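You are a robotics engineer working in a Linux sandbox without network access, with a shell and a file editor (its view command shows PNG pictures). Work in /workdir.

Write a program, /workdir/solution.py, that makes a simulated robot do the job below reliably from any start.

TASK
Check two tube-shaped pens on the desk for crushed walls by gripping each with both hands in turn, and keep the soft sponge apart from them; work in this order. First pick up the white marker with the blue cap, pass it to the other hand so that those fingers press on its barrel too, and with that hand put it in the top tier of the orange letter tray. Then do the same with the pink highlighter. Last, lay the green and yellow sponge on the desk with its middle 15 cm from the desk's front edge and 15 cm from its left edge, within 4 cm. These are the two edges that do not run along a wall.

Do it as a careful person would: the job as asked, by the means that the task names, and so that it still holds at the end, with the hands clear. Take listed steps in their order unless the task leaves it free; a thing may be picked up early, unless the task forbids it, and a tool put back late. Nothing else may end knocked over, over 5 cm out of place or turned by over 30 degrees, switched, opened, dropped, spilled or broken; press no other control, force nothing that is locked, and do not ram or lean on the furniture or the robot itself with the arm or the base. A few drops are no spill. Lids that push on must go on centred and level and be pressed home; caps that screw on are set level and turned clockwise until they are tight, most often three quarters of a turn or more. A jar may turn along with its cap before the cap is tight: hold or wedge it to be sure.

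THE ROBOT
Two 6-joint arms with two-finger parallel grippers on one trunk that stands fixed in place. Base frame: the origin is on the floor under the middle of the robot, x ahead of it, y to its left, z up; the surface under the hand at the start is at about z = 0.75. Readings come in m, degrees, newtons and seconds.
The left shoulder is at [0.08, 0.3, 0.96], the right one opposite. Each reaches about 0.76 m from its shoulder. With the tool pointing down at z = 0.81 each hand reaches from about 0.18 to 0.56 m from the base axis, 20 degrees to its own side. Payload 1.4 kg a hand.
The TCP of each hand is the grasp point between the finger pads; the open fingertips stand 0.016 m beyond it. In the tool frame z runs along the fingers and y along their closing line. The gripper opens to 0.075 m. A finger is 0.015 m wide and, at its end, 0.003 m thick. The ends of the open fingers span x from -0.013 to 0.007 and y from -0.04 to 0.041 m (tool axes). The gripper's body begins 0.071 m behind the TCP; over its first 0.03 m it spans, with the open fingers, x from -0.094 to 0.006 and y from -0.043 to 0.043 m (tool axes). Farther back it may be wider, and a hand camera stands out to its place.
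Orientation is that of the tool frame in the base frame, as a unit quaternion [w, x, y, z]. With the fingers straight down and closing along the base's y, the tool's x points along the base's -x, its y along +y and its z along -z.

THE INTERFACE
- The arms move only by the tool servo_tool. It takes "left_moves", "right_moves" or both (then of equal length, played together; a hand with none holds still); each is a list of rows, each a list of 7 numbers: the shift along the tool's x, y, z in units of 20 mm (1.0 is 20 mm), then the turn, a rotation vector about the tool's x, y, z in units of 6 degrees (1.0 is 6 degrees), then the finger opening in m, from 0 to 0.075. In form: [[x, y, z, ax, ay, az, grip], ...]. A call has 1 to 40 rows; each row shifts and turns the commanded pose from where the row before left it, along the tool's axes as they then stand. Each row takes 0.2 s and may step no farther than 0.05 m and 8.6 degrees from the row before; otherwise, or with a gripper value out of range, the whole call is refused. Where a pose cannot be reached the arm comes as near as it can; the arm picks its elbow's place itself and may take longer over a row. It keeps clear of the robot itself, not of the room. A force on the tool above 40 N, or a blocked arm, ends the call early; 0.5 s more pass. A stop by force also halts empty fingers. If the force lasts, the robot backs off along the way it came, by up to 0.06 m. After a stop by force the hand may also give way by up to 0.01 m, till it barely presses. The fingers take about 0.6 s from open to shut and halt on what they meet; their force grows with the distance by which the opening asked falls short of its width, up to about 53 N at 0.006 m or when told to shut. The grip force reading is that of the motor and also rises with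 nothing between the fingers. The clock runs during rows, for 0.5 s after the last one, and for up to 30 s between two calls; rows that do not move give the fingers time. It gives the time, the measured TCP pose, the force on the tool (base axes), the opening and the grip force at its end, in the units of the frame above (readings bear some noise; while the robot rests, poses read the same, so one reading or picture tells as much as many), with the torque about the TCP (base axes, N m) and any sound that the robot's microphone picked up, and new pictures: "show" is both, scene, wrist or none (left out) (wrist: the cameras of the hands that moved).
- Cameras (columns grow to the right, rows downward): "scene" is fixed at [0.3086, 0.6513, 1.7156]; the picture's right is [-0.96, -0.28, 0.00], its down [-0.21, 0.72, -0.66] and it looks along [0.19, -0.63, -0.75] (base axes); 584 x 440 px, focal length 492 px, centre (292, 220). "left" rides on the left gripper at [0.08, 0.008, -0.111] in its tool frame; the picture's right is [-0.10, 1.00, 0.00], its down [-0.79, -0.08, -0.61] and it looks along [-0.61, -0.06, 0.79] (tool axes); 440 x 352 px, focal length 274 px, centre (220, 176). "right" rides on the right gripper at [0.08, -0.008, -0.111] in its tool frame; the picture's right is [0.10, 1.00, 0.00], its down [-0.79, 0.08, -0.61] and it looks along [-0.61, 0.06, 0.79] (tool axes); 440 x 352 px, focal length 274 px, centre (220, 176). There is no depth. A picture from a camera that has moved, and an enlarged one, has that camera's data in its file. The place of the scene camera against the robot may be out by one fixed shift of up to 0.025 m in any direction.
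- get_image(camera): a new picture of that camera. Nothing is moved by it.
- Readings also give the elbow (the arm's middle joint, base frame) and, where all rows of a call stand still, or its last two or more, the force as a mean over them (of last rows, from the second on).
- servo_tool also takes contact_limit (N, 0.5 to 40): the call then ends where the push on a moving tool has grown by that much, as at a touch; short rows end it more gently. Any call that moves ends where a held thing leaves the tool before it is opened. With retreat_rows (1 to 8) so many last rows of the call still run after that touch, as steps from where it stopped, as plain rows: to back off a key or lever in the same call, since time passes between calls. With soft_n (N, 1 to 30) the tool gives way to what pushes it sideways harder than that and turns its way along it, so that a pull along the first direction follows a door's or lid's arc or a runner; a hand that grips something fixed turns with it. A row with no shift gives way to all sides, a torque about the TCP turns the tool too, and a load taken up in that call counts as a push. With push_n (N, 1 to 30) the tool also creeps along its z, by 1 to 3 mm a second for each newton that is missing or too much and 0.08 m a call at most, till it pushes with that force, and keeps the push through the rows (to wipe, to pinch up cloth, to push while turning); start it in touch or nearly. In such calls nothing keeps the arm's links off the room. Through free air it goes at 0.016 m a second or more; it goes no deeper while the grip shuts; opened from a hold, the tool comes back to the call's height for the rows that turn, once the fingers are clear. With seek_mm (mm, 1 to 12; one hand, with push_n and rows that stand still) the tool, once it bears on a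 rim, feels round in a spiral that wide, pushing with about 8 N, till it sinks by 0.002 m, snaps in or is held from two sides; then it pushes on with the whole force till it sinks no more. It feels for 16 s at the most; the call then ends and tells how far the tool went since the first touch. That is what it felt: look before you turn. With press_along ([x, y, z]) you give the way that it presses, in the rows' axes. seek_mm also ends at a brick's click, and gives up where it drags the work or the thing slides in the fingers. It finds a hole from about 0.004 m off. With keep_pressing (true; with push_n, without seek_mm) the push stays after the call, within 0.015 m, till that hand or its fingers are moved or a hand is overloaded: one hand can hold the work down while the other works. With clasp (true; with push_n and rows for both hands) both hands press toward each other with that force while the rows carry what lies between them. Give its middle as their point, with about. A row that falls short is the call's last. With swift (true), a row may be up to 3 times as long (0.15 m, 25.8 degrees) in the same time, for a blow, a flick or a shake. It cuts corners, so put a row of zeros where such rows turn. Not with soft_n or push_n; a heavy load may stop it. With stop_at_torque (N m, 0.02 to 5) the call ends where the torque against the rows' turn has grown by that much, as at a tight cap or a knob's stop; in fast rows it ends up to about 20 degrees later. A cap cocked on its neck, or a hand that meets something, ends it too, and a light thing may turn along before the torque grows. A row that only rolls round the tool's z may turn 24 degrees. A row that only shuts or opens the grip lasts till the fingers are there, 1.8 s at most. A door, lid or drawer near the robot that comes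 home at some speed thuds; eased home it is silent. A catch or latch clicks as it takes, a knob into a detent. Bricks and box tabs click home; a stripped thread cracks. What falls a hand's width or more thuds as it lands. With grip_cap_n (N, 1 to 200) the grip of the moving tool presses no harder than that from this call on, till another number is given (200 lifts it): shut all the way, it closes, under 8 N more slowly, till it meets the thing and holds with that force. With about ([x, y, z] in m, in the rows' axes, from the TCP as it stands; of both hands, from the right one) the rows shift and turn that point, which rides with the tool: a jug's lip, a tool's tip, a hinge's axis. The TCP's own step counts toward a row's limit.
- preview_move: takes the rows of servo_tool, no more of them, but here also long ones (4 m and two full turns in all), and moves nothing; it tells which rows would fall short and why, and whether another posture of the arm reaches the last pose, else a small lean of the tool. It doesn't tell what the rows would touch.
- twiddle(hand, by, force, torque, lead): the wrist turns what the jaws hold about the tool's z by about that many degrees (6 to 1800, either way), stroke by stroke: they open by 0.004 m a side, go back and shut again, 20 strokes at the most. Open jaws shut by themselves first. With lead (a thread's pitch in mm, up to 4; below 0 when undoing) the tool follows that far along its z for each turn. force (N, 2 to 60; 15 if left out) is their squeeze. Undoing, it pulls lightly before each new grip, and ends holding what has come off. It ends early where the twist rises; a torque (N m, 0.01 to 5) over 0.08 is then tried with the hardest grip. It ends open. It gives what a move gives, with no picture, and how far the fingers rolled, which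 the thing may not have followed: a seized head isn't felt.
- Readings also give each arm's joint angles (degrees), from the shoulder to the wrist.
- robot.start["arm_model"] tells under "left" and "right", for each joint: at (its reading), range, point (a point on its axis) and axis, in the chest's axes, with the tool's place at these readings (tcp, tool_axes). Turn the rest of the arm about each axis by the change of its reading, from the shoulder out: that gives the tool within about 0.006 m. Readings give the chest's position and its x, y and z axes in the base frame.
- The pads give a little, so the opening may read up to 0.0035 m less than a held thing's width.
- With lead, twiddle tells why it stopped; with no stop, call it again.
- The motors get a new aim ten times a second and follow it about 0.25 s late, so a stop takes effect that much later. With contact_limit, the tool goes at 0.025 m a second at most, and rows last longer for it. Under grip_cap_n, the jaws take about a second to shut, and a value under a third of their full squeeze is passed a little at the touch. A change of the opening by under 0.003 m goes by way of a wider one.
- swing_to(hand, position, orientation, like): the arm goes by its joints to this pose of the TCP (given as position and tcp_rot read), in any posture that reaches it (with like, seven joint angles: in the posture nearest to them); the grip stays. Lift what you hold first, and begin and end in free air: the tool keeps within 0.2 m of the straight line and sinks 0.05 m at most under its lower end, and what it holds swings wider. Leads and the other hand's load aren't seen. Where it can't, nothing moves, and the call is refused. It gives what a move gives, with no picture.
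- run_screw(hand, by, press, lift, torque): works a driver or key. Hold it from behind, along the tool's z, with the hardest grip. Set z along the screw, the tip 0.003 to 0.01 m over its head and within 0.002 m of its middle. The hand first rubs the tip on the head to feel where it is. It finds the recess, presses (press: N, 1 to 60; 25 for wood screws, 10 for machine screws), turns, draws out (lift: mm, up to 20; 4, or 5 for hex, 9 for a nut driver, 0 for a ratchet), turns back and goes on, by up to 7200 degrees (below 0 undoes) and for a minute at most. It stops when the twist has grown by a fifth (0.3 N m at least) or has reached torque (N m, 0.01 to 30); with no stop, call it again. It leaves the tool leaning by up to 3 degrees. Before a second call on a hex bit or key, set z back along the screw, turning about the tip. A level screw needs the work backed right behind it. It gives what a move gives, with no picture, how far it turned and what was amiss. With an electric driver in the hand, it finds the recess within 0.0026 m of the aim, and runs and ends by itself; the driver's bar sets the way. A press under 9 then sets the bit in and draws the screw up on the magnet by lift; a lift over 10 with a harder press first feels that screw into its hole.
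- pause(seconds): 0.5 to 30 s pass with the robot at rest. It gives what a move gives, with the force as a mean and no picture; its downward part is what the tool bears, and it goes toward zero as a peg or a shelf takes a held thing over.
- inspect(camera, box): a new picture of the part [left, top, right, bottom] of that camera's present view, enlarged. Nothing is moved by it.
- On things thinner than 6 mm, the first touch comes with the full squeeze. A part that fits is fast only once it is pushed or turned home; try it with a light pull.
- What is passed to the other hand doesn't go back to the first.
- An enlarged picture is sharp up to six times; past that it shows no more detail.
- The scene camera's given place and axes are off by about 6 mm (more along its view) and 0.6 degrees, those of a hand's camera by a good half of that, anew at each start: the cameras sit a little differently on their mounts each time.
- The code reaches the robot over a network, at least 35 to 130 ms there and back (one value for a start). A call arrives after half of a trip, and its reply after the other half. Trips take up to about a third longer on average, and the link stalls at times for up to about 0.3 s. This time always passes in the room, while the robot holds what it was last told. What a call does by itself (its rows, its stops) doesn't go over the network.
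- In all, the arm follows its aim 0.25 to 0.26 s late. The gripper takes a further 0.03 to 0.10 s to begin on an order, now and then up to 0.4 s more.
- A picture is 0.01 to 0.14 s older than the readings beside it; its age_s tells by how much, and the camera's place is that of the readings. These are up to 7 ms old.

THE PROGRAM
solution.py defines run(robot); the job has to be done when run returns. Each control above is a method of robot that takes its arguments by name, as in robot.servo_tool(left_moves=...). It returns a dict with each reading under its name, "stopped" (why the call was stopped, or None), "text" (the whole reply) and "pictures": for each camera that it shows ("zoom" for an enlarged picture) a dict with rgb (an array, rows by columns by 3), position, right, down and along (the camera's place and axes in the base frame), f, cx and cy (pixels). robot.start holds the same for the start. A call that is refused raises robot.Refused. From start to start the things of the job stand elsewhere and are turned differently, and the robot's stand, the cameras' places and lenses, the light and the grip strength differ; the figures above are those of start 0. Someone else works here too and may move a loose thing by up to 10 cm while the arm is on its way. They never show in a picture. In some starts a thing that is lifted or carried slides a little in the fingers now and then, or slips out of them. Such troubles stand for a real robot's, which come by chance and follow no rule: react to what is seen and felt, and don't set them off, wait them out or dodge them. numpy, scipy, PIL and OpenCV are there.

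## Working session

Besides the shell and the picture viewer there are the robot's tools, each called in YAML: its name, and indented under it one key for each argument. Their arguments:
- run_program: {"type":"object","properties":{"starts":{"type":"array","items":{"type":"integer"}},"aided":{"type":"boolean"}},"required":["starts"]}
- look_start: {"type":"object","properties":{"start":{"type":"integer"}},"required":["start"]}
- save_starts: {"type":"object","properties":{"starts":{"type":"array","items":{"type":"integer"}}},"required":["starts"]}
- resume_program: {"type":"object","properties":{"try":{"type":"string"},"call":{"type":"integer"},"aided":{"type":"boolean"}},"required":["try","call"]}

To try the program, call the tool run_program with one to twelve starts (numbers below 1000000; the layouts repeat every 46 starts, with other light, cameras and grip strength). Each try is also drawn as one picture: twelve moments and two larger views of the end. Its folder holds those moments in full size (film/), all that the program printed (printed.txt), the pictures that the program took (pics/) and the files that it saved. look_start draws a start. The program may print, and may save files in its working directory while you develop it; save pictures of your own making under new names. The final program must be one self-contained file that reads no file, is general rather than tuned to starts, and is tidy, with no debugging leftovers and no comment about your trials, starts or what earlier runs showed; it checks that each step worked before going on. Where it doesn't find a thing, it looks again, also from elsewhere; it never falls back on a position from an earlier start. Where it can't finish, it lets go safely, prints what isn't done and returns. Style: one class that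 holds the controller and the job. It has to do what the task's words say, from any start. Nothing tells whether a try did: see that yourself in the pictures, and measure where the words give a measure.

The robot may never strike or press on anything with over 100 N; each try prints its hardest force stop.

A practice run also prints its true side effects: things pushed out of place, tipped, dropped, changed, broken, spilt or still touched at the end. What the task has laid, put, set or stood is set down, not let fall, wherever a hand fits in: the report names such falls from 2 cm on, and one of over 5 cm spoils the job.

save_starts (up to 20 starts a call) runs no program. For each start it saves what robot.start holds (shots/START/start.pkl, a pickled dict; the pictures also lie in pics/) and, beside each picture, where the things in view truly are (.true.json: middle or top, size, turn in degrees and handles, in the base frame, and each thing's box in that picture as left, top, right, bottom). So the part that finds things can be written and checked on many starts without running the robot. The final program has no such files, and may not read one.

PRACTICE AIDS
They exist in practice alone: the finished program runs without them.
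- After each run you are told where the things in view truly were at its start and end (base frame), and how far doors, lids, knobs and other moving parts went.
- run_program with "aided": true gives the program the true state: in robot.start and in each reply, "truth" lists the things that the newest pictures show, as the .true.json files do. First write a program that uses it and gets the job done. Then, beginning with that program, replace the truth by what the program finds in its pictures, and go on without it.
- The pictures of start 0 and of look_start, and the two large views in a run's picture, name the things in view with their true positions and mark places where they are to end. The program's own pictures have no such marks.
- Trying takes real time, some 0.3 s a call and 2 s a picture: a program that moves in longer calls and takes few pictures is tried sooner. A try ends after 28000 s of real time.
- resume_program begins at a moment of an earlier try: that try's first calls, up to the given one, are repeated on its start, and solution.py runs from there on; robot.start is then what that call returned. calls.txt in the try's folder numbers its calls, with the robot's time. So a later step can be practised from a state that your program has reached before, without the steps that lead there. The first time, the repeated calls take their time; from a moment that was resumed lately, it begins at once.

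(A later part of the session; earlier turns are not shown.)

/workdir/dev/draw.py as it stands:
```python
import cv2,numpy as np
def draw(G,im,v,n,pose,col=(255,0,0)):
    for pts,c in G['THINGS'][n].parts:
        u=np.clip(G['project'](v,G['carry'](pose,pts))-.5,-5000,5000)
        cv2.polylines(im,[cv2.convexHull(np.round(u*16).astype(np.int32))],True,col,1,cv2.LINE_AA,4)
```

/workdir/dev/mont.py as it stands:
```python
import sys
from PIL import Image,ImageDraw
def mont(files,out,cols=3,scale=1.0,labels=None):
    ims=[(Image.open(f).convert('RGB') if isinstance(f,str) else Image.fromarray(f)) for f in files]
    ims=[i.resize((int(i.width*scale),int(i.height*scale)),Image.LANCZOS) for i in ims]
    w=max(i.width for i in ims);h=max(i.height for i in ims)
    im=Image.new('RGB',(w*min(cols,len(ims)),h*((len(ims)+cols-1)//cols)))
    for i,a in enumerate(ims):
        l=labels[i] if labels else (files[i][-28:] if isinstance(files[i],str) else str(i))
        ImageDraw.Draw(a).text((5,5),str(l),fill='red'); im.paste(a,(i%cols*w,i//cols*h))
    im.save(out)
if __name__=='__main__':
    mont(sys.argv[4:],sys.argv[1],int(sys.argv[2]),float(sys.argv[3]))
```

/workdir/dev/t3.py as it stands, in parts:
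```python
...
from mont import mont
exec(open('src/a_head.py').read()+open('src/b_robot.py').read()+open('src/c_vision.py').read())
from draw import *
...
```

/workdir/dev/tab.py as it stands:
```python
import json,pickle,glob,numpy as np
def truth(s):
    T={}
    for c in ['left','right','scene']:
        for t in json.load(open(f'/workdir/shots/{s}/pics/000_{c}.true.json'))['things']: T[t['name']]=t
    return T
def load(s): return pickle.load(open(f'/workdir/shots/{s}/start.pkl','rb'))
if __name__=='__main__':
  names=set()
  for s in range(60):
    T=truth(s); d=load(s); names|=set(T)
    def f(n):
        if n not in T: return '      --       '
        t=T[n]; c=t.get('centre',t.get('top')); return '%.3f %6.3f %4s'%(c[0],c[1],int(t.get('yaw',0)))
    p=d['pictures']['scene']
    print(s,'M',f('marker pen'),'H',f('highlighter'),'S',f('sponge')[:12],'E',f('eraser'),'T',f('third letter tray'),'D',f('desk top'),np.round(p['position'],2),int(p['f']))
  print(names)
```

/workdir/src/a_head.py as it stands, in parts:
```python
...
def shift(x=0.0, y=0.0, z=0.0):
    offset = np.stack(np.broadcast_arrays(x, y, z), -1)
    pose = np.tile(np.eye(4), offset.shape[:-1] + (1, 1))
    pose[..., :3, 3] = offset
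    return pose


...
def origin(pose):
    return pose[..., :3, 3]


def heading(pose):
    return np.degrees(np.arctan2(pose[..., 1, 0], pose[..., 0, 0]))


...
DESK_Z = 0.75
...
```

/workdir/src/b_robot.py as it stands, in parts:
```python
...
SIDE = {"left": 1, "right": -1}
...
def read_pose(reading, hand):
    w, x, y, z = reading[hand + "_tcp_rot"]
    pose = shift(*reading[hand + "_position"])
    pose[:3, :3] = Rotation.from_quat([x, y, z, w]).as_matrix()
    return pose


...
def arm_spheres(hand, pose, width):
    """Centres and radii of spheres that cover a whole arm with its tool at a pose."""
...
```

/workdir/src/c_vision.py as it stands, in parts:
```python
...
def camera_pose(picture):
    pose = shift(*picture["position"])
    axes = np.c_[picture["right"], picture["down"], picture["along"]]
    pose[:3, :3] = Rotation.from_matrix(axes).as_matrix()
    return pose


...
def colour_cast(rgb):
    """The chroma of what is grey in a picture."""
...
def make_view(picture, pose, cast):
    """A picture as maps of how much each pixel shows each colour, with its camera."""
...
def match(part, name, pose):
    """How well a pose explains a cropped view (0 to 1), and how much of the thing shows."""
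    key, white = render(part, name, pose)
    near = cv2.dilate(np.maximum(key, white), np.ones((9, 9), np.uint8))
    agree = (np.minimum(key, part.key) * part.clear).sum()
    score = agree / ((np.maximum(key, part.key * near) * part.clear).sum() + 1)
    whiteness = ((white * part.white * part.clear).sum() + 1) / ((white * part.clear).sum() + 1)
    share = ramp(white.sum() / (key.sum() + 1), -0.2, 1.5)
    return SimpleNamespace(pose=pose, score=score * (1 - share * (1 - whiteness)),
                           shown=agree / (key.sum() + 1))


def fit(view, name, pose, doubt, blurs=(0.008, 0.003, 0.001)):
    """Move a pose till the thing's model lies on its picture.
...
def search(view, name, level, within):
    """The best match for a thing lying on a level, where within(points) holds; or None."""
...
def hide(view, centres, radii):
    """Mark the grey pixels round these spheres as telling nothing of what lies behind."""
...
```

run_program:
  starts: [22,24,53,55,44,33,5,17,41,54]
  aided: true

```text
start 22: the program ran to its end; ended at 6 s after 6 calls; force stops 0; side effects: none; picture: runs/007_start22/film.png
truly, at the start (base frame, m): marker pen middle [0.519, -0.266, 0.759], turned -66.0 degrees; third letter tray top [0.712, 0.114, 0.934], turned -46.0 degrees; highlighter middle [0.25, -0.275, 0.758], turned 58.0 degrees; sponge middle [0.38, -0.087, 0.766]; desk top top [0.823, -0.377, 0.75], turned -45.0 degrees; lower front tray link middle [0.576, -0.019, 0.825], turned to 0.0 degrees (shut 0.0, open 39.0); upper front tray link middle [0.629, 0.033, 0.914], turned to 0.0 degrees (shut 0.0, open 39.0); second tray tier middle [0.675, 0.077, 0.856], turned to 0.0 degrees (shut 0.0, open 39.0); lower rear tray link middle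 [0.698, 0.101, 0.825], turned to 0.0 degrees (shut 0.0, open 39.0); three-tier letter tray middle [0.605, 0.01, 0.784], turned -46.0 degrees; third tray tier middle [0.728, 0.13, 0.945], turned to 0.0 degrees (shut 0.0, open 39.0); voucher file cover middle [0.748, -0.353, 0.752], turned to -0.0 degrees (shut 101.0, open 0.0); upper rear tray link middle [0.751, 0.153, 0.914], turned to 0.0 degrees (shut 0.0, open 39.0)
truly, at the end (base frame, m): marker pen middle [0.519, -0.266, 0.759], turned -66.0 degrees; third letter tray top [0.712, 0.114, 0.934], turned -46.0 degrees; highlighter middle [0.25, -0.275, 0.758], turned 58.0 degrees; sponge middle [0.38, -0.087, 0.766]; desk top top [0.823, -0.377, 0.75], turned -45.0 degrees
truly, parts that move: lower front tray link turns from 0 (shut) to 39 (open) degrees: 0 at the start, 0 to 0 on the way, 0 at the end; upper front tray link turns from 0 (shut) to 39 (open) degrees: 0 at the start, 0 to 0 on the way, 0 at the end; second tray tier turns from 0 (shut) to 39 (open) degrees: 0 at the start, 0 to 0 on the way, 0 at the end; lower rear tray link turns from 0 (shut) to 39 (open) degrees: 0 at the start, 0 to 0 on the way, 0 at the end; third tray tier turns from 0 (shut) to 39 (open) degrees: 0 at the start, 0 to 0 on the way, 0 at the end; voucher file cover turns from 101 (shut) to 0 (open) degrees: -0 at the start, -0 to -0 on the way, -0 at the end; upper rear tray link turns from 0 (shut) to 39 (open) degrees: 0 at the start, 0 to 0 on the way, 0 at the end
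2.3 left cmd [0.3  0.3  1.08] err mm [ 1.5 -0.6  3.1] deg [-0.2  0.2 -0.2] F [1.7, -0.7, 3.9] w 0.075 0.0 [-0.1, -33.6, 0.0, 112.8, 56.0, 89.7, -0.1] None
2.3 right cmd [ 0.3  -0.3   1.08] err mm [ 1.2  1.1 -3.7] deg [-0.1  0.4  0.2] F [-0.4, -2.7, -4.3] w 0.075 0.1 [0.5, -34.1, 0.0, 114.6, 54.9, 90.3, 0.2] None
4.2 left cmd [0.244 0.454 1.08 ] err mm [-0.5 -1.1 -0.8] deg [ 0.2  0.1 -0.7] F [1.3, -1.7, -2.6] w 0.075 0.0 [-39.9, -34.7, 0.0, 114.3, 55.3, 89.9, -0.5] None
4.2 right cmd [ 0.244 -0.454  1.08 ] err mm [-3.3  2.2 -3.8] deg [ 0.5  0.9 -0.3] F [0.1, 2.5, -3.1] w 0.075 0.1 [-39.8, -34.5, 0.0, 114.4, 56.1, 90.5, 0.2] None
6.0 left cmd [0.102 0.536 1.08 ] err mm [ 3.   0.1 -0.3] deg [ 0.3 -0.  -0.2] F [-1.3, 1.5, 1.9] w 0.075 0.1 [-79.0, -34.5, 0.0, 114.3, 55.0, 90.6, 0.5] None
6.0 right cmd [ 0.102 -0.536  1.08 ] err mm [ 0.1  1.8 -3.1] deg [0.5 0.1 0.3] F [1.8, 1.1, -1.8] w 0.075 0.0 [-80.0, -34.5, 0.0, 114.6, 55.4, 89.8, -0.3] None

start 24: the program ran to its end; ended at 6 s after 6 calls; force stops 0; side effects: none; picture: runs/007_start24/film.png
truly, at the start (base frame, m): marker pen middle [0.468, 0.199, 0.759], turned 86.0 degrees; third letter tray top [0.392, 0.667, 0.934], turned -1.0 degrees; highlighter middle [0.311, 0.077, 0.758], turned -32.0 degrees; sponge middle [0.359, 0.236, 0.766]; lower front tray link middle [0.39, 0.477, 0.825], turned to 0.0 degrees (shut 0.0, open 39.0); upper front tray link middle [0.391, 0.551, 0.914], turned to 0.0 degrees (shut 0.0, open 39.0); three-tier letter tray middle [0.39, 0.518, 0.784], turned -1.0 degrees; second tray tier middle [0.391, 0.615, 0.856], turned to 0.0 degrees (shut 0.0, open 39.0); eraser middle [0.54, -0.03, 0.756], turned 0.0 degrees; lower rear tray link middle [0.391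, 0.648, 0.825], turned to 0.0 degrees (shut 0.0, open 39.0); third tray tier middle [0.392, 0.689, 0.945], turned to 0.0 degrees (shut 0.0, open 39.0); voucher file cover middle [0.778, 0.329, 0.752], turned to -0.0 degrees (shut 101.0, open 0.0); upper rear tray link middle [0.392, 0.722, 0.914], turned to 0.0 degrees (shut 0.0, open 39.0)
truly, at the end (base frame, m): marker pen middle [0.468, 0.199, 0.759], turned 86.0 degrees; third letter tray top [0.392, 0.667, 0.934], turned -1.0 degrees; highlighter middle [0.311, 0.077, 0.758], turned -32.0 degrees; sponge middle [0.359, 0.236, 0.766]; upper front tray link middle [0.391, 0.551, 0.914], turned to 0.0 degrees (shut 0.0, open 39.0); third tray tier middle [0.392, 0.689, 0.945], turned to 0.0 degrees (shut 0.0, open 39.0); second tray tier middle [0.391, 0.615, 0.856], turned to 0.0 degrees (shut 0.0, open 39.0); lower front tray link middle [0.39, 0.477, 0.825], turned to 0.0 degrees (shut 0.0, open 39.0); upper rear tray link middle [0.392, 0.722, 0.914], turned to 0.0 degrees (shut 0.0, open 39.0); lower rear tray link middle [0.391, 0.648, 0.825], turned to 0.0 degrees (shut 0.0, open 39.0); three-tier letter tray middle [0.39, 0.518, 0.784], turned -1.0 degrees
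truly, parts that move: lower front tray link turns from 0 (shut) to 39 (open) degrees: 0 at the start, 0 to 0 on the way, 0 at the end; upper front tray link turns from 0 (shut) to 39 (open) degrees: 0 at the start, 0 to 0 on the way, 0 at the end; second tray tier turns from 0 (shut) to 39 (open) degrees: 0 at the start, 0 to 0 on the way, 0 at the end; lower rear tray link turns from 0 (shut) to 39 (open) degrees: 0 at the start, 0 to 0 on the way, 0 at the end; third tray tier turns from 0 (shut) to 39 (open) degrees: 0 at the start, 0 to 0 on the way, 0 at the end; voucher file cover turns from 101 (shut) to 0 (open) degrees: -0 at the start, -0 to -0 on the way, -0 at the end; upper rear tray link turns from 0 (shut) to 39 (open) degrees: 0 at the start, 0 to 0 on the way, 0 at the end
2.5 left cmd [0.3  0.3  1.08] err mm [ 2.8 -0.4  3.5] deg [ 0.1 -0.4 -0.2] F [1.6, 0.6, 2.9] w 0.075 0.1 [0.1, -33.9, 0.0, 113.3, 55.2, 90.0, -0.1] None
2.5 right cmd [ 0.3  -0.3   1.08] err mm [ 0.6  0.5 -2.7] deg [-0.   0.4  0.1] F [2.2, 0.5, -0.5] w 0.075 0.1 [0.1, -34.1, 0.0, 114.4, 55.1, 90.0, -0.1] None
4.3 left cmd [0.244 0.454 1.08 ] err mm [-2.2 -2.9 -2.8] deg [-0.4  0.4 -0.5] F [0.8, -1.9, -2.9] w 0.075 0.1 [-40.0, -34.7, 0.0, 114.5, 55.9, 89.7, -0.2] None
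4.3 right cmd [ 0.244 -0.454  1.08 ] err mm [-3.2  1.7 -2.6] deg [0.2 0.4 0.1] F [0.2, 2.8, -4.1] w 0.075 0.1 [-40.2, -34.9, 0.0, 114.6, 55.8, 89.9, -0.3] None
6.1 left cmd [0.102 0.536 1.08 ] err mm [ 0.4 -2.2 -1.1] deg [-0.3  0.1 -0.4] F [0.5, -2.1, -4.3] w 0.075 0.0 [-79.8, -34.6, 0.0, 114.2, 55.7, 90.0, -0.2] None
6.1 right cmd [ 0.102 -0.536  1.08 ] err mm [-0.2  3.  -4.3] deg [0.7 0.3 0.5] F [-0.1, 1.3, -4.1] w 0.075 0.0 [-80.1, -34.6, 0.0, 114.6, 55.8, 89.7, -0.5] None

start 53: the program ran to its end; ended at 6 s after 6 calls; force stops 0; side effects: none; picture: runs/007_start53/film.png
truly, at the start (base frame, m): marker pen middle [0.322, -0.119, 0.759], turned 44.0 degrees; third letter tray top [0.773, 0.241, 0.934], turned -46.0 degrees; highlighter middle [0.392, -0.184, 0.758], turned 154.0 degrees; sponge middle [0.441, 0.04, 0.766]; desk top top [0.894, -0.306, 0.75], turned -45.0 degrees; eraser middle [0.384, -0.356, 0.756], turned -45.0 degrees; lower front tray link middle [0.637, 0.108, 0.825], turned to 0.0 degrees (shut 0.0, open 39.0); upper front tray link middle [0.69, 0.16, 0.914], turned to 0.0 degrees (shut 0.0, open 39.0); three-tier letter tray middle [0.666, 0.137, 0.784], turned -46.0 degrees; second tray tier middle [0.735, 0.205, 0.856], turned to 0.0 degrees (shut 0.0, open 39.0); lower rear tray link middle [0.759, 0.228, 0.825], turned to 0.0 degrees (shut 0.0, open 39.0); third tray tier middle [0.789, 0.257, 0.945], turned to 0.0 degrees (shut 0.0, open 39.0); upper rear tray link middle [0.812, 0.28, 0.914], turned to 0.0 degrees (shut 0.0, open 39.0); voucher file cover middle [0.818, -0.282, 0.752], turned to -0.0 degrees (shut 101.0, open 0.0)
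truly, at the end (base frame, m): marker pen middle [0.322, -0.119, 0.759], turned 44.0 degrees; third letter tray top [0.773, 0.241, 0.934], turned -46.0 degrees; sponge middle [0.441, 0.04, 0.766]; desk top top [0.894, -0.306, 0.75], turned -45.0 degrees
truly, parts that move: lower front tray link turns from 0 (shut) to 39 (open) degrees: 0 at the start, 0 to 0 on the way, 0 at the end; upper front tray link turns from 0 (shut) to 39 (open) degrees: 0 at the start, 0 to 0 on the way, 0 at the end; second tray tier turns from 0 (shut) to 39 (open) degrees: 0 at the start, 0 to 0 on the way, 0 at the end; lower rear tray link turns from 0 (shut) to 39 (open) degrees: 0 at the start, 0 to 0 on the way, 0 at the end; third tray tier turns from 0 (shut) to 39 (open) degrees: 0 at the start, 0 to 0 on the way, 0 at the end; upper rear tray link turns from 0 (shut) to 39 (open) degrees: 0 at the start, 0 to 0 on the way, 0 at the end; voucher file cover turns from 101 (shut) to 0 (open) degrees: -0 at the start, -0 to -0 on the way, -0 at the end
2.4 left cmd [0.3  0.3  1.08] err mm [ 3.2  2.  -3.2] deg [ 0.1 -0.   0.1] F [1.0, -1.8, 1.0] w 0.075 0.1 [-0.5, -34.1, 0.0, 114.7, 54.3, 89.8, -0.3] None
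2.4 right cmd [ 0.3  -0.3   1.08] err mm [ 2.3 -0.6  2.4] deg [ 0.  -0.6 -0.1] F [1.0, 1.5, 1.5] w 0.075 0.0 [-0.1, -34.3, 0.0, 113.8, 54.8, 90.0, 0.0] None
4.3 left cmd [0.244 0.454 1.08 ] err mm [-1.1 -1.4 -4.7] deg [-0.2  0.6 -0.3] F [-0.9, -1.3, -2.8] w 0.075 0.1 [-39.8, -34.5, 0.0, 114.8, 55.3, 90.1, -0.1] None
4.3 right cmd [ 0.244 -0.454  1.08 ] err mm [-0.4  0.5 -2.6] deg [0.4 0.5 0.4] F [-2.4, 1.1, -5.7] w 0.075 0.1 [-40.2, -34.1, 0.0, 114.1, 55.6, 89.6, -0.4] None
6.1 left cmd [0.102 0.536 1.08 ] err mm [ 0.3 -2.1 -5.1] deg [-0.8  0.2 -0.6] F [2.1, -1.2, -0.2] w 0.075 0.0 [-80.0, -34.5, 0.0, 114.9, 55.4, 89.7, -0.5] None
6.1 right cmd [ 0.102 -0.536  1.08 ] err mm [ 1.9  3.3 -3.2] deg [0.8 0.3 0.5] F [1.8, 1.7, -0.3] w 0.075 0.0 [-79.2, -34.4, 0.0, 114.3, 56.0, 90.3, 0.1] None

start 55: the program ran to its end; ended at 6 s after 6 calls; force stops 0; side effects: none; picture: runs/007_start55/film.png
truly, at the start (base frame, m): marker pen middle [0.494, -0.199, 0.759], turned -78.0 degrees; third letter tray top [0.783, 0.16, 0.934], turned -46.0 degrees; highlighter middle [0.257, -0.201, 0.758], turned 62.0 degrees; sponge middle [0.394, -0.064, 0.766]; desk top top [0.894, -0.377, 0.75], turned -45.0 degrees; eraser middle [0.395, -0.437, 0.756], turned -45.0 degrees; lower front tray link middle [0.648, 0.027, 0.825], turned to 0.0 degrees (shut 0.0, open 39.0); upper front tray link middle [0.701, 0.079, 0.914], turned to 0.0 degrees (shut 0.0, open 39.0); three-tier letter tray middle [0.677, 0.056, 0.784], turned -46.0 degrees; second tray tier middle [0.746, 0.123, 0.856], turned to 0.0 degrees (shut 0.0, open 39.0); lower rear tray link middle [0.77, 0.147, 0.825], turned to 0.0 degrees (shut 0.0, open 39.0); third tray tier middle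 [0.799, 0.176, 0.945], turned to 0.0 degrees (shut 0.0, open 39.0); upper rear tray link middle [0.823, 0.199, 0.914], turned to 0.0 degrees (shut 0.0, open 39.0); voucher file cover middle [0.818, -0.353, 0.752], turned to -0.0 degrees (shut 101.0, open 0.0)
truly, at the end (base frame, m): marker pen middle [0.494, -0.199, 0.759], turned -78.0 degrees; third letter tray top [0.783, 0.16, 0.934], turned -46.0 degrees; highlighter middle [0.257, -0.201, 0.758], turned 62.0 degrees; sponge middle [0.394, -0.064, 0.766]; desk top top [0.894, -0.377, 0.75], turned -45.0 degrees; eraser middle [0.395, -0.437, 0.756], turned -45.0 degrees
truly, parts that move: lower front tray link turns from 0 (shut) to 39 (open) degrees: 0 at the start, 0 to 0 on the way, 0 at the end; upper front tray link turns from 0 (shut) to 39 (open) degrees: 0 at the start, 0 to 0 on the way, 0 at the end; second tray tier turns from 0 (shut) to 39 (open) degrees: 0 at the start, 0 to 0 on the way, 0 at the end; lower rear tray link turns from 0 (shut) to 39 (open) degrees: 0 at the start, 0 to 0 on the way, 0 at the end; third tray tier turns from 0 (shut) to 39 (open) degrees: 0 at the start, 0 to 0 on the way, 0 at the end; upper rear tray link turns from 0 (shut) to 39 (open) degrees: 0 at the start, 0 to 0 on the way, 0 at the end; voucher file cover turns from 101 (shut) to 0 (open) degrees: -0 at the start, -0 to -0 on the way, -0 at the end
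2.4 left cmd [0.3  0.3  1.08] err mm [ 2.5 -0.8 -1.2] deg [-0.2 -0.  -0.2] F [-1.6, 0.3, -0.9] w 0.0751 0.1 [-0.1, -34.1, 0.0, 114.3, 54.7, 89.6, -0.1] None
2.4 right cmd [ 0.3  -0.3   1.08] err mm [ 1.7  0.6 -0.3] deg [-0.2 -0.   0.2] F [-1.1, 2.2, -3.6] w 0.0751 0.1 [0.4, -34.1, 0.0, 114.0, 55.0, 90.3, 0.0] None
4.2 left cmd [0.244 0.454 1.08 ] err mm [-2.1 -1.9 -2.2] deg [-0.5  0.3 -0. ] F [0.9, -2.9, -0.1] w 0.0751 0.1 [-40.0, -34.7, 0.0, 114.3, 55.8, 89.9, 0.0] None
4.2 right cmd [ 0.244 -0.454  1.08 ] err mm [-1.8  2.3 -3.5] deg [0.3 0.5 0. ] F [0.3, 3.3, -0.8] w 0.0751 0.0 [-39.7, -34.7, 0.0, 114.6, 55.6, 90.3, 0.1] None
6.0 left cmd [0.102 0.536 1.08 ] err mm [-0.4 -3.4 -2.8] deg [-0.8  0.1 -0.3] F [-0.3, -1.3, -4.9] w 0.0751 0.1 [-80.1, -34.5, 0.0, 114.2, 56.1, 89.8, -0.2] None
6.0 right cmd [ 0.102 -0.536  1.08 ] err mm [ 1.6  2.7 -3.7] deg [1.  0.1 0.5] F [2.0, 2.8, -5.8] w 0.0751 0.1 [-79.6, -34.2, 0.0, 114.2, 56.0, 89.9, 0.0] None

start 44: the program ran to its end; ended at 6 s after 6 calls; force stops 0; side effects: none; picture: runs/007_start44/film.png
truly, at the start (base frame, m): marker pen middle [0.542, -0.255, 0.759], turned 126.0 degrees; third letter tray top [0.79, 0.153, 0.934], turned -46.0 degrees; highlighter middle [0.273, -0.273, 0.758], turned -25.0 degrees; sponge middle [0.441, -0.091, 0.766]; eraser middle [0.402, -0.444, 0.756], turned -45.0 degrees; lower front tray link middle [0.655, 0.02, 0.825], turned to 0.0 degrees (shut 0.0, open 39.0); upper front tray link middle [0.708, 0.072, 0.914], turned to 0.0 degrees (shut 0.0, open 39.0); second tray tier middle [0.753, 0.116, 0.856], turned to 0.0 degrees (shut 0.0, open 39.0); three-tier letter tray middle [0.684, 0.048, 0.784], turned -46.0 degrees; lower rear tray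 link middle [0.777, 0.14, 0.825], turned to 0.0 degrees (shut 0.0, open 39.0); third tray tier middle [0.806, 0.169, 0.945], turned to 0.0 degrees (shut 0.0, open 39.0); voucher file cover middle [0.818, -0.353, 0.752], turned to -0.0 degrees (shut 101.0, open 0.0); upper rear tray link middle [0.83, 0.192, 0.914], turned to 0.0 degrees (shut 0.0, open 39.0)
truly, at the end (base frame, m): marker pen middle [0.542, -0.255, 0.759], turned 126.0 degrees; third letter tray top [0.79, 0.153, 0.934], turned -46.0 degrees; highlighter middle [0.273, -0.273, 0.758], turned -25.0 degrees; sponge middle [0.441, -0.091, 0.766]
truly, parts that move: lower front tray link turns from 0 (shut) to 39 (open) degrees: 0 at the start, 0 to 0 on the way, 0 at the end; upper front tray link turns from 0 (shut) to 39 (open) degrees: 0 at the start, 0 to 0 on the way, 0 at the end; second tray tier turns from 0 (shut) to 39 (open) degrees: 0 at the start, 0 to 0 on the way, 0 at the end; lower rear tray link turns from 0 (shut) to 39 (open) degrees: 0 at the start, 0 to 0 on the way, 0 at the end; third tray tier turns from 0 (shut) to 39 (open) degrees: 0 at the start, 0 to 0 on the way, 0 at the end; voucher file cover turns from 101 (shut) to 0 (open) degrees: -0 at the start, -0 to -0 on the way, -0 at the end; upper rear tray link turns from 0 (shut) to 39 (open) degrees: 0 at the start, 0 to 0 on the way, 0 at the end
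2.4 left cmd [0.3  0.3  1.08] err mm [ 1.8  1.  -0.7] deg [ 0.  -0.  -0.1] F [0.2, 2.6, -0.2] w 0.0752 0.1 [-0.3, -34.1, 0.0, 114.1, 54.9, 89.8, -0.4] None
2.4 right cmd [ 0.3  -0.3   1.08] err mm [ 1.4 -1.5 -1.8] deg [-0.   0.2 -0.3] F [-1.1, -0.2, -4.4] w 0.0752 0.1 [-0.5, -34.1, 0.0, 114.3, 55.0, 89.8, -0.2] None
4.2 left cmd [0.244 0.454 1.08 ] err mm [-1.9 -0.9 -3.6] deg [-0.5  0.9 -0.2] F [2.2, -1.3, 0.5] w 0.0752 0.1 [-40.2, -34.3, 0.0, 114.3, 55.9, 89.8, -0.3] None
4.2 right cmd [ 0.244 -0.454  1.08 ] err mm [-3.3  2.5 -3.6] deg [ 0.7  0.8 -0.3] F [2.8, 2.5, 0.5] w 0.0752 0.1 [-39.7, -34.4, 0.0, 114.3, 56.3, 90.5, 0.4] None
6.0 left cmd [0.102 0.536 1.08 ] err mm [ 0.7 -2.3 -3.3] deg [-0.5  0.2 -0.3] F [1.9, -0.4, -1.7] w 0.0752 0.1 [-79.7, -34.5, 0.0, 114.5, 55.6, 90.0, -0.1] None
6.0 right cmd [ 0.102 -0.536  1.08 ] err mm [ 0.6  3.2 -3.4] deg [1.1 0.4 0.5] F [2.1, 1.6, -2.3] w 0.0752 0.0 [-79.6, -34.2, 0.0, 114.1, 56.2, 90.1, -0.2] None

start 33: the program ran to its end; ended at 6 s after 6 calls; force stops 0; side effects: none; picture: runs/007_start33/film.png
truly, at the start (base frame, m): marker pen middle [0.541, -0.264, 0.759], turned -17.0 degrees; third letter tray top [0.773, 0.171, 0.934], turned -46.0 degrees; highlighter middle [0.291, -0.267, 0.758], turned -70.0 degrees; sponge middle [0.392, -0.085, 0.766]; desk top top [0.894, -0.377, 0.75], turned -45.0 degrees; eraser middle [0.384, -0.426, 0.756], turned -45.0 degrees; lower front tray link middle [0.637, 0.037, 0.825], turned to 0.0 degrees (shut 0.0, open 39.0); upper front tray link middle [0.69, 0.09, 0.914], turned to 0.0 degrees (shut 0.0, open 39.0); second tray tier middle [0.735, 0.134, 0.856], turned to 0.0 degrees (shut 0.0, open 39.0); three-tier letter tray middle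 [0.666, 0.066, 0.784], turned -46.0 degrees; lower rear tray link middle [0.759, 0.157, 0.825], turned to 0.0 degrees (shut 0.0, open 39.0); third tray tier middle [0.789, 0.186, 0.945], turned to 0.0 degrees (shut 0.0, open 39.0); upper rear tray link middle [0.812, 0.209, 0.914], turned to 0.0 degrees (shut 0.0, open 39.0); voucher file cover middle [0.818, -0.353, 0.752], turned to -0.0 degrees (shut 101.0, open 0.0)
truly, at the end (base frame, m): marker pen middle [0.541, -0.264, 0.759], turned -17.0 degrees; third letter tray top [0.773, 0.171, 0.934], turned -46.0 degrees; highlighter middle [0.291, -0.267, 0.758], turned -70.0 degrees; sponge middle [0.392, -0.085, 0.766]; desk top top [0.894, -0.377, 0.75], turned -45.0 degrees
truly, parts that move: lower front tray link turns from 0 (shut) to 39 (open) degrees: 0 at the start, 0 to 0 on the way, 0 at the end; upper front tray link turns from 0 (shut) to 39 (open) degrees: 0 at the start, 0 to 0 on the way, 0 at the end; second tray tier turns from 0 (shut) to 39 (open) degrees: 0 at the start, 0 to 0 on the way, 0 at the end; lower rear tray link turns from 0 (shut) to 39 (open) degrees: 0 at the start, 0 to 0 on the way, 0 at the end; third tray tier turns from 0 (shut) to 39 (open) degrees: 0 at the start, 0 to 0 on the way, 0 at the end; upper rear tray link turns from 0 (shut) to 39 (open) degrees: 0 at the start, 0 to 0 on the way, 0 at the end; voucher file cover turns from 101 (shut) to 0 (open) degrees: -0 at the start, -0 to -0 on the way, -0 at the end
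2.3 left cmd [0.3  0.3  1.08] err mm [2.4 1.3 1.7] deg [ 0.2 -0.3  0.1] F [1.3, -0.1, 2.8] w 0.075 0.1 [-0.3, -34.1, 0.0, 113.7, 55.1, 89.9, -0.3] None
2.3 right cmd [ 0.3  -0.3   1.08] err mm [ 0.8 -0.1 -5. ] deg [-0.1  0.4  0.1] F [2.9, 0.2, 1.5] w 0.075 0.0 [0.0, -34.2, 0.0, 114.9, 54.8, 90.1, -0.1] None
4.1 left cmd [0.244 0.454 1.08 ] err mm [-0.8 -3.  -1.4] deg [-0.1  0.3 -0.7] F [0.5, -3.1, -3.0] w 0.075 0.0 [-39.6, -34.7, 0.0, 114.3, 55.7, 89.9, -0.3] None
4.1 right cmd [ 0.244 -0.454  1.08 ] err mm [-4.5  0.2 -4.2] deg [ 0.5  0.5 -0.1] F [-0.4, 4.3, -5.1] w 0.075 0.1 [-41.0, -34.8, 0.0, 114.8, 55.7, 89.4, -0.5] None
5.9 left cmd [0.102 0.536 1.08 ] err mm [ 1.6 -2.4 -2.3] deg [-0.7  0.4 -0.4] F [0.9, -1.1, -2.1] w 0.075 0.0 [-79.2, -34.3, 0.0, 114.1, 56.0, 90.5, 0.1] None
5.9 right cmd [ 0.102 -0.536  1.08 ] err mm [-0.6  2.2 -2.4] deg [0.5 0.  0.4] F [1.3, 1.6, 0.6] w 0.075 0.0 [-80.3, -34.6, 0.0, 114.4, 55.7, 89.5, -0.4] None

start 5: the program ran to its end; ended at 6 s after 6 calls; force stops 0; side effects: none; picture: runs/007_start5/film.png
truly, at the start (base frame, m): marker pen middle [0.456, -0.233, 0.759], turned -61.0 degrees; third letter tray top [0.763, 0.166, 0.934], turned -46.0 degrees; highlighter middle [0.398, -0.334, 0.758], turned -105.0 degrees; sponge middle [0.482, -0.133, 0.766]; desk top top [0.894, -0.306, 0.75], turned -45.0 degrees; eraser middle [0.375, -0.431, 0.756], turned -45.0 degrees; upper front tray link middle [0.681, 0.085, 0.914], turned to 0.0 degrees (shut 0.0, open 39.0); lower front tray link middle [0.628, 0.032, 0.825], turned to 0.0 degrees (shut 0.0, open 39.0); second tray tier middle [0.726, 0.129, 0.856], turned to 0.0 degrees (shut 0.0, open 39.0); three-tier letter tray middle [0.657, 0.061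, 0.784], turned -46.0 degrees; lower rear tray link middle [0.75, 0.152, 0.825], turned to 0.0 degrees (shut 0.0, open 39.0); third tray tier middle [0.779, 0.181, 0.945], turned to 0.0 degrees (shut 0.0, open 39.0); upper rear tray link middle [0.803, 0.205, 0.914], turned to 0.0 degrees (shut 0.0, open 39.0); voucher file cover middle [0.818, -0.282, 0.752], turned to -0.0 degrees (shut 101.0, open 0.0)
truly, at the end (base frame, m): marker pen middle [0.456, -0.233, 0.759], turned -61.0 degrees; third letter tray top [0.763, 0.166, 0.934], turned -46.0 degrees; highlighter middle [0.398, -0.334, 0.758], turned -105.0 degrees; sponge middle [0.482, -0.133, 0.766]; desk top top [0.894, -0.306, 0.75], turned -45.0 degrees; eraser middle [0.375, -0.431, 0.756], turned -45.0 degrees
truly, parts that move: upper front tray link turns from 0 (shut) to 39 (open) degrees: 0 at the start, 0 to 0 on the way, 0 at the end; lower front tray link turns from 0 (shut) to 39 (open) degrees: 0 at the start, 0 to 0 on the way, 0 at the end; second tray tier turns from 0 (shut) to 39 (open) degrees: 0 at the start, 0 to 0 on the way, 0 at the end; lower rear tray link turns from 0 (shut) to 39 (open) degrees: 0 at the start, 0 to 0 on the way, 0 at the end; third tray tier turns from 0 (shut) to 39 (open) degrees: 0 at the start, 0 to 0 on the way, 0 at the end; upper rear tray link turns from 0 (shut) to 39 (open) degrees: 0 at the start, 0 to 0 on the way, 0 at the end; voucher file cover turns from 101 (shut) to 0 (open) degrees: -0 at the start, -0 to -0 on the way, -0 at the end
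2.4 left cmd [0.3  0.3  1.08] err mm [ 0.4 -0.2 -0.7] deg [ 0.2 -0.   0.2] F [-0.4, -1.1, -1.9] w 0.0749 0.0 [0.2, -34.4, 0.0, 114.2, 55.2, 90.3, 0.2] None
2.4 right cmd [ 0.3  -0.3   1.08] err mm [2.4 0.3 0.2] deg [-0.1  0.1 -0. ] F [0.3, -1.0, -1.8] w 0.0749 0.0 [0.2, -33.8, 0.0, 113.7, 55.2, 90.3, 0.1] None
4.2 left cmd [0.244 0.454 1.08 ] err mm [-2.4 -3.  -3.7] deg [-0.4  0.6 -0.3] F [0.2, -2.0, -3.7] w 0.0749 0.0 [-39.7, -34.8, 0.0, 114.7, 55.8, 90.1, -0.1] None
4.2 right cmd [ 0.244 -0.454  1.08 ] err mm [-2.   4.1 -3.6] deg [0.4 0.7 0.5] F [1.3, 3.3, -3.9] w 0.0749 0.1 [-39.5, -34.7, 0.0, 114.5, 56.0, 90.1, -0.1] None
6.0 left cmd [0.102 0.536 1.08 ] err mm [ 2.1 -4.  -3.2] deg [-0.7  0.1 -0.5] F [0.6, -2.4, -3.5] w 0.0749 0.1 [-79.2, -34.7, 0.0, 114.5, 56.0, 90.2, 0.1] None
6.0 right cmd [ 0.102 -0.536  1.08 ] err mm [ 0.8  2.4 -3.4] deg [0.5 0.3 0.5] F [2.3, 1.3, -0.4] w 0.0749 0.1 [-79.7, -34.6, 0.0, 114.7, 55.4, 89.9, -0.3] None

start 17: the program ran to its end; ended at 6 s after 6 calls; force stops 0; side effects: none; picture: runs/007_start17/film.png
truly, at the start (base frame, m): marker pen middle [0.548, -0.241, 0.759], turned -136.0 degrees; third letter tray top [0.782, 0.114, 0.934], turned -46.0 degrees; highlighter middle [0.508, -0.378, 0.758], turned 14.0 degrees; sponge middle [0.473, -0.12, 0.766]; eraser middle [0.394, -0.483, 0.756], turned -45.0 degrees; lower front tray link middle [0.647, -0.019, 0.825], turned to 0.0 degrees (shut 0.0, open 39.0); upper front tray link middle [0.7, 0.033, 0.914], turned to 0.0 degrees (shut 0.0, open 39.0); second tray tier middle [0.745, 0.077, 0.856], turned to 0.0 degrees (shut 0.0, open 39.0); three-tier letter tray middle [0.676, 0.01, 0.784], turned -46.0 degrees; lower rear tray link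 middle [0.769, 0.101, 0.825], turned to 0.0 degrees (shut 0.0, open 39.0); third tray tier middle [0.798, 0.13, 0.945], turned to 0.0 degrees (shut 0.0, open 39.0); voucher file cover middle [0.818, -0.353, 0.752], turned to -0.0 degrees (shut 101.0, open 0.0)
truly, at the end (base frame, m): marker pen middle [0.548, -0.241, 0.759], turned -136.0 degrees; third letter tray top [0.782, 0.114, 0.934], turned -46.0 degrees; highlighter middle [0.508, -0.378, 0.758], turned 14.0 degrees; sponge middle [0.473, -0.12, 0.766]; eraser middle [0.394, -0.483, 0.756], turned -45.0 degrees
truly, parts that move: lower front tray link turns from 0 (shut) to 39 (open) degrees: 0 at the start, 0 to 0 on the way, 0 at the end; upper front tray link turns from 0 (shut) to 39 (open) degrees: 0 at the start, 0 to 0 on the way, 0 at the end; second tray tier turns from 0 (shut) to 39 (open) degrees: 0 at the start, 0 to 0 on the way, 0 at the end; lower rear tray link turns from 0 (shut) to 39 (open) degrees: 0 at the start, 0 to 0 on the way, 0 at the end; third tray tier turns from 0 (shut) to 39 (open) degrees: 0 at the start, 0 to 0 on the way, 0 at the end; voucher file cover turns from 101 (shut) to 0 (open) degrees: -0 at the start, -0 to -0 on the way, -0 at the end
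2.4 left cmd [0.3  0.3  1.08] err mm [ 3.1 -0.2  1.9] deg [ 0.  -0.5 -0.1] F [2.1, -0.2, 1.6] w 0.075 0.0 [0.0, -34.1, 0.0, 113.7, 54.8, 89.9, -0.2] None
2.4 right cmd [ 0.3  -0.3   1.08] err mm [ 1.4  0.5 -1.7] deg [ 0.  -0.   0.3] F [-0.4, -1.9, -2.9] w 0.075 0.1 [0.0, -34.3, 0.0, 114.4, 54.8, 89.8, -0.2] None
4.2 left cmd [0.244 0.454 1.08 ] err mm [-1.9 -1.5 -2. ] deg [-0.5  0.4 -0.1] F [-1.4, -0.4, -3.7] w 0.075 0.0 [-40.3, -34.4, 0.0, 114.2, 55.8, 89.6, -0.3] None
4.2 right cmd [ 0.244 -0.454  1.08 ] err mm [-3.   1.8 -4.5] deg [ 0.5  0.5 -0. ] F [-1.2, 0.2, -4.7] w 0.075 0.0 [-40.2, -34.8, 0.0, 114.8, 55.7, 89.8, -0.1] None
6.0 left cmd [0.102 0.536 1.08 ] err mm [-0.4 -2.2 -2.4] deg [-0.5  0.1 -0.3] F [2.0, -2.5, -3.1] w 0.075 0.1 [-80.0, -34.5, 0.0, 114.3, 55.8, 89.8, -0.2] None
6.0 right cmd [ 0.102 -0.536  1.08 ] err mm [ 0.1  2.7 -5.2] deg [0.9 0.  0.3] F [1.4, 2.4, -4.6] w 0.075 0.0 [-80.0, -34.5, 0.0, 114.7, 55.7, 89.8, -0.1] None

start 41: the program ran to its end; ended at 6 s after 6 calls; force stops 0; side effects: none; picture: runs/007_start41/film.png
truly, at the start (base frame, m): marker pen middle [0.47, -0.182, 0.759], turned 97.0 degrees; third letter tray top [0.744, 0.2, 0.934], turned -46.0 degrees; highlighter middle [0.256, -0.246, 0.758], turned 49.0 degrees; sponge middle [0.397, -0.033, 0.766]; eraser middle [0.355, -0.397, 0.756], turned -45.0 degrees; lower front tray link middle [0.608, 0.066, 0.825], turned to 0.0 degrees (shut 0.0, open 39.0); upper front tray link middle [0.661, 0.119, 0.914], turned to 0.0 degrees (shut 0.0, open 39.0); second tray tier middle [0.706, 0.163, 0.856], turned to 0.0 degrees (shut 0.0, open 39.0); three-tier letter tray middle [0.637, 0.095, 0.784], turned -46.0 degrees; lower rear tray link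 middle [0.73, 0.186, 0.825], turned to 0.0 degrees (shut 0.0, open 39.0); third tray tier middle [0.76, 0.215, 0.945], turned to 0.0 degrees (shut 0.0, open 39.0); upper rear tray link middle [0.783, 0.238, 0.914], turned to 0.0 degrees (shut 0.0, open 39.0); voucher file cover middle [0.783, -0.318, 0.752], turned to -0.0 degrees (shut 101.0, open 0.0)
truly, at the end (base frame, m): marker pen middle [0.47, -0.182, 0.759], turned 97.0 degrees; third letter tray top [0.744, 0.2, 0.934], turned -46.0 degrees; highlighter middle [0.256, -0.246, 0.758], turned 49.0 degrees; sponge middle [0.397, -0.033, 0.766]
truly, parts that move: lower front tray link turns from 0 (shut) to 39 (open) degrees: 0 at the start, 0 to 0 on the way, 0 at the end; upper front tray link turns from 0 (shut) to 39 (open) degrees: 0 at the start, 0 to 0 on the way, 0 at the end; second tray tier turns from 0 (shut) to 39 (open) degrees: 0 at the start, 0 to 0 on the way, 0 at the end; lower rear tray link turns from 0 (shut) to 39 (open) degrees: 0 at the start, 0 to 0 on the way, 0 at the end; third tray tier turns from 0 (shut) to 39 (open) degrees: 0 at the start, 0 to 0 on the way, 0 at the end; upper rear tray link turns from 0 (shut) to 39 (open) degrees: 0 at the start, 0 to 0 on the way, 0 at the end; voucher file cover turns from 101 (shut) to 0 (open) degrees: -0 at the start, -0 to -0 on the way, -0 at the end
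2.3 left cmd [0.3  0.3  1.08] err mm [ 1.   1.2 -0.5] deg [ 0.2 -0.  -0.2] F [-0.2, 1.2, -0.6] w 0.075 0.0 [-0.4, -34.2, 0.0, 114.0, 55.2, 89.7, -0.5] None
2.3 right cmd [ 0.3  -0.3   1.08] err mm [ 1.2  0.  -3.1] deg [0.  0.1 0. ] F [0.2, 0.2, -2.5] w 0.075 0.0 [0.0, -34.2, 0.0, 114.6, 54.7, 90.0, 0.0] None
4.0 left cmd [0.244 0.454 1.08 ] err mm [-2.5 -1.7 -4.2] deg [-0.6  0.5  0.1] F [-0.7, -2.3, -3.0] w 0.075 0.0 [-40.3, -34.6, 0.0, 114.6, 55.8, 89.7, -0.1] None
4.0 right cmd [ 0.244 -0.454  1.08 ] err mm [-1.9  2.  -4.1] deg [ 0.5  0.4 -0.1] F [-2.3, 2.3, -4.8] w 0.075 0.1 [-39.9, -34.7, 0.0, 114.7, 55.6, 90.1, 0.2] None
5.8 left cmd [0.102 0.536 1.08 ] err mm [-0.3 -1.7 -3.5] deg [-1.  0. -0.] F [1.0, -1.9, -3.2] w 0.075 0.1 [-80.0, -34.1, 0.0, 114.2, 55.8, 89.9, 0.0] None
5.8 right cmd [ 0.102 -0.536  1.08 ] err mm [ 0.2  2.2 -2.8] deg [0.6 0.1 0.2] F [-0.4, 1.6, -4.9] w 0.075 0.1 [-80.0, -34.5, 0.0, 114.4, 55.7, 89.8, -0.1] None

start 54: the program ran to its end; ended at 6 s after 6 calls; force stops 0; side effects: none; picture: runs/007_start54/film.png
truly, at the start (base frame, m): marker pen middle [0.434, -0.098, 0.759], turned -88.0 degrees; third letter tray top [0.784, 0.23, 0.934], turned -46.0 degrees; highlighter middle [0.372, -0.225, 0.758], turned 121.0 degrees; sponge middle [0.453, 0.028, 0.766]; desk top top [0.894, -0.306, 0.75], turned -45.0 degrees; eraser middle [0.396, -0.368, 0.756], turned -45.0 degrees; lower front tray link middle [0.648, 0.097, 0.825], turned to 0.0 degrees (shut 0.0, open 39.0); upper front tray link middle [0.701, 0.149, 0.914], turned to 0.0 degrees (shut 0.0, open 39.0); three-tier letter tray middle [0.678, 0.126, 0.784], turned -46.0 degrees; second tray tier middle [0.747, 0.193, 0.856], turned to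 0.0 degrees (shut 0.0, open 39.0); lower rear tray link middle [0.77, 0.217, 0.825], turned to 0.0 degrees (shut 0.0, open 39.0); third tray tier middle [0.8, 0.246, 0.945], turned to 0.0 degrees (shut 0.0, open 39.0); upper rear tray link middle [0.823, 0.269, 0.914], turned to 0.0 degrees (shut 0.0, open 39.0); voucher file cover middle [0.818, -0.282, 0.752], turned to -0.0 degrees (shut 101.0, open 0.0)
truly, at the end (base frame, m): marker pen middle [0.434, -0.098, 0.759], turned -88.0 degrees; third letter tray top [0.784, 0.23, 0.934], turned -46.0 degrees; highlighter middle [0.372, -0.225, 0.758], turned 121.0 degrees; sponge middle [0.453, 0.028, 0.766]; desk top top [0.894, -0.306, 0.75], turned -45.0 degrees; eraser middle [0.396, -0.368, 0.756], turned -45.0 degrees
truly, parts that move: lower front tray link turns from 0 (shut) to 39 (open) degrees: 0 at the start, 0 to 0 on the way, 0 at the end; upper front tray link turns from 0 (shut) to 39 (open) degrees: 0 at the start, 0 to 0 on the way, 0 at the end; second tray tier turns from 0 (shut) to 39 (open) degrees: 0 at the start, 0 to 0 on the way, 0 at the end; lower rear tray link turns from 0 (shut) to 39 (open) degrees: 0 at the start, 0 to 0 on the way, 0 at the end; third tray tier turns from 0 (shut) to 39 (open) degrees: 0 at the start, 0 to 0 on the way, 0 at the end; upper rear tray link turns from 0 (shut) to 39 (open) degrees: 0 at the start, 0 to 0 on the way, 0 at the end; voucher file cover turns from 101 (shut) to 0 (open) degrees: -0 at the start, -0 to -0 on the way, -0 at the end
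2.2 left cmd [0.3  0.3  1.08] err mm [2.8 0.3 0.1] deg [ 0.1 -0.3 -0.1] F [0.1, 0.3, -1.4] w 0.075 0.1 [0.1, -34.0, 0.0, 114.0, 54.7, 90.1, -0.1] None
2.2 right cmd [ 0.3  -0.3   1.08] err mm [ 1.2 -0.8  4.6] deg [ 0.3 -0.4  0.4] F [1.3, -1.4, 2.7] w 0.075 0.0 [-0.7, -34.1, 0.0, 113.0, 55.7, 89.1, -0.5] None
4.0 left cmd [0.244 0.454 1.08 ] err mm [-1.5 -0.8 -3.5] deg [-0.4  0.8 -0.3] F [1.5, -1.4, 0.1] w 0.075 0.0 [-40.1, -34.3, 0.0, 114.4, 55.7, 89.8, -0.4] None
4.0 right cmd [ 0.244 -0.454  1.08 ] err mm [-1.6  0.7 -2.9] deg [0.3 0.3 0.6] F [1.4, 1.6, -1.1] w 0.075 0.0 [-40.6, -34.6, 0.0, 114.6, 55.4, 89.2, -0.8] None
5.7 left cmd [0.102 0.536 1.08 ] err mm [-0.1 -0.8 -3.2] deg [-0.7  0.1 -0.4] F [0.2, -2.3, -5.0] w 0.075 0.0 [-80.2, -34.2, 0.0, 114.3, 55.6, 89.6, -0.5] None
5.7 right cmd [ 0.102 -0.536  1.08 ] err mm [0.5 1.3 1.1] deg [-0.3 -0.1  0.2] F [1.3, 1.2, -0.1] w 0.075 0.1 [-80.0, -34.8, 0.0, 114.1, 55.4, 89.7, -0.1] None
```

```bash
cd /workdir; python3 - <<'E'
import re
s=open('src/c_vision.py').read()
s=s.replace("""    near = cv2.dilate(np.maximum(key, white), np.ones((9, 9), np.uint8))\n""","").replace("part.key * near","part.key")
open('src/c_vision.py','w').write(s)
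E
cat > dev/t4.py <<'E'
import sys,time,pickle; sys.path.insert(0,'/workdir/dev')
from tab import truth,load
from mont import mont
exec(open('src/a_head.py').read()+open('src/b_robot.py').read()+open('src/c_vision.py').read())
from draw import *
np.set_printoptions(precision=1,suppress=True,linewidth=200)
NM={'marker':'marker pen','highlighter':'highlighter','sponge':'sponge','tray':'third letter tray'}
out=[];A=[22, 24, 53, 55, 44, 33, 5, 17, 41, 54];E=[]
for s in A+[1,2,3,4,6,7,8,9,10,11,12,13,14,15,16,18,19,20,21,23,25,34]:
    d=load(s); T=truth(s); p=d['pictures']['scene']; cast=colour_cast(p['rgb'])
    if s in A:
        L=pickle.load(open(f'runs/007_start{s}/log.pkl','rb')); p=L[-1][2]['pictures']['zoom']; d=L[-2][2]
    v=make_view(p,camera_pose(p),cast); im=p['rgb'].copy()
    for h in SIDE: hide(v,*arm_spheres(h,read_pose(d,h),.075))
    W=lambda p:p[0]>.1 and norm(p[:2])<1.2
    t=search(v,'tray',DESK_Z,W); t2=fit(v,'tray',t.pose,(.03,.03,.02,0,0,2),(.005,.002)); dz=origin(t2.pose)[2]-.934
    es=[]
    for k,tt in((0,t),(dz,t2)):
        v.pose=shift(z=-k)@camera_pose(p)
        e=np.median([origin(search(v,n,DESK_Z,W).pose)-T[NM[n]]['centre'] for n in('marker','highlighter','sponge')],0)
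        es+=list((origin(tt.pose)-T[NM['tray']]['top']-e)[:2]*1e3)
    v.pose=camera_pose(p);draw(globals(),im,v,'tray',t2.pose); out.append(im); E.append(es+[dz*1e3])
    print(s,np.array(E[-1]),'%.1f %.2f %.2f'%(heading(t2.pose),t2.score,t2.shown))
print(np.mean(E,0),np.std(E,0))
mont(out[:9],'v/a.png',3,labels=A)
ims=[]
for s in A[:5]:
    L=pickle.load(open(f'runs/007_start{s}/log.pkl','rb')); ims+=[L[i][2]['pictures']['zoom']['rgb'][90:260] for i in(1,2)]
mont(ims,'v/b.png',4)
E
python3 dev/t4.py
```

```text
22 [ 2.3  1.3  0.5 -2.3  9. ] 43.7 0.96 0.97
24 [-6.7  2.9 -6.6  2.6  2.1] 90.5 0.93 0.95Traceback (most recent call last):
  File "/workdir/dev/t4.py", line 20, in <module>
    e=np.median([origin(search(v,n,DESK_Z,W).pose)-T[NM[n]]['centre'] for n in('marker','highlighter','sponge')],0)
                        ^^^^^^^^^^^^^^^^^^^^^^^^^
AttributeError: 'NoneType' object has no attribute 'pose'
```

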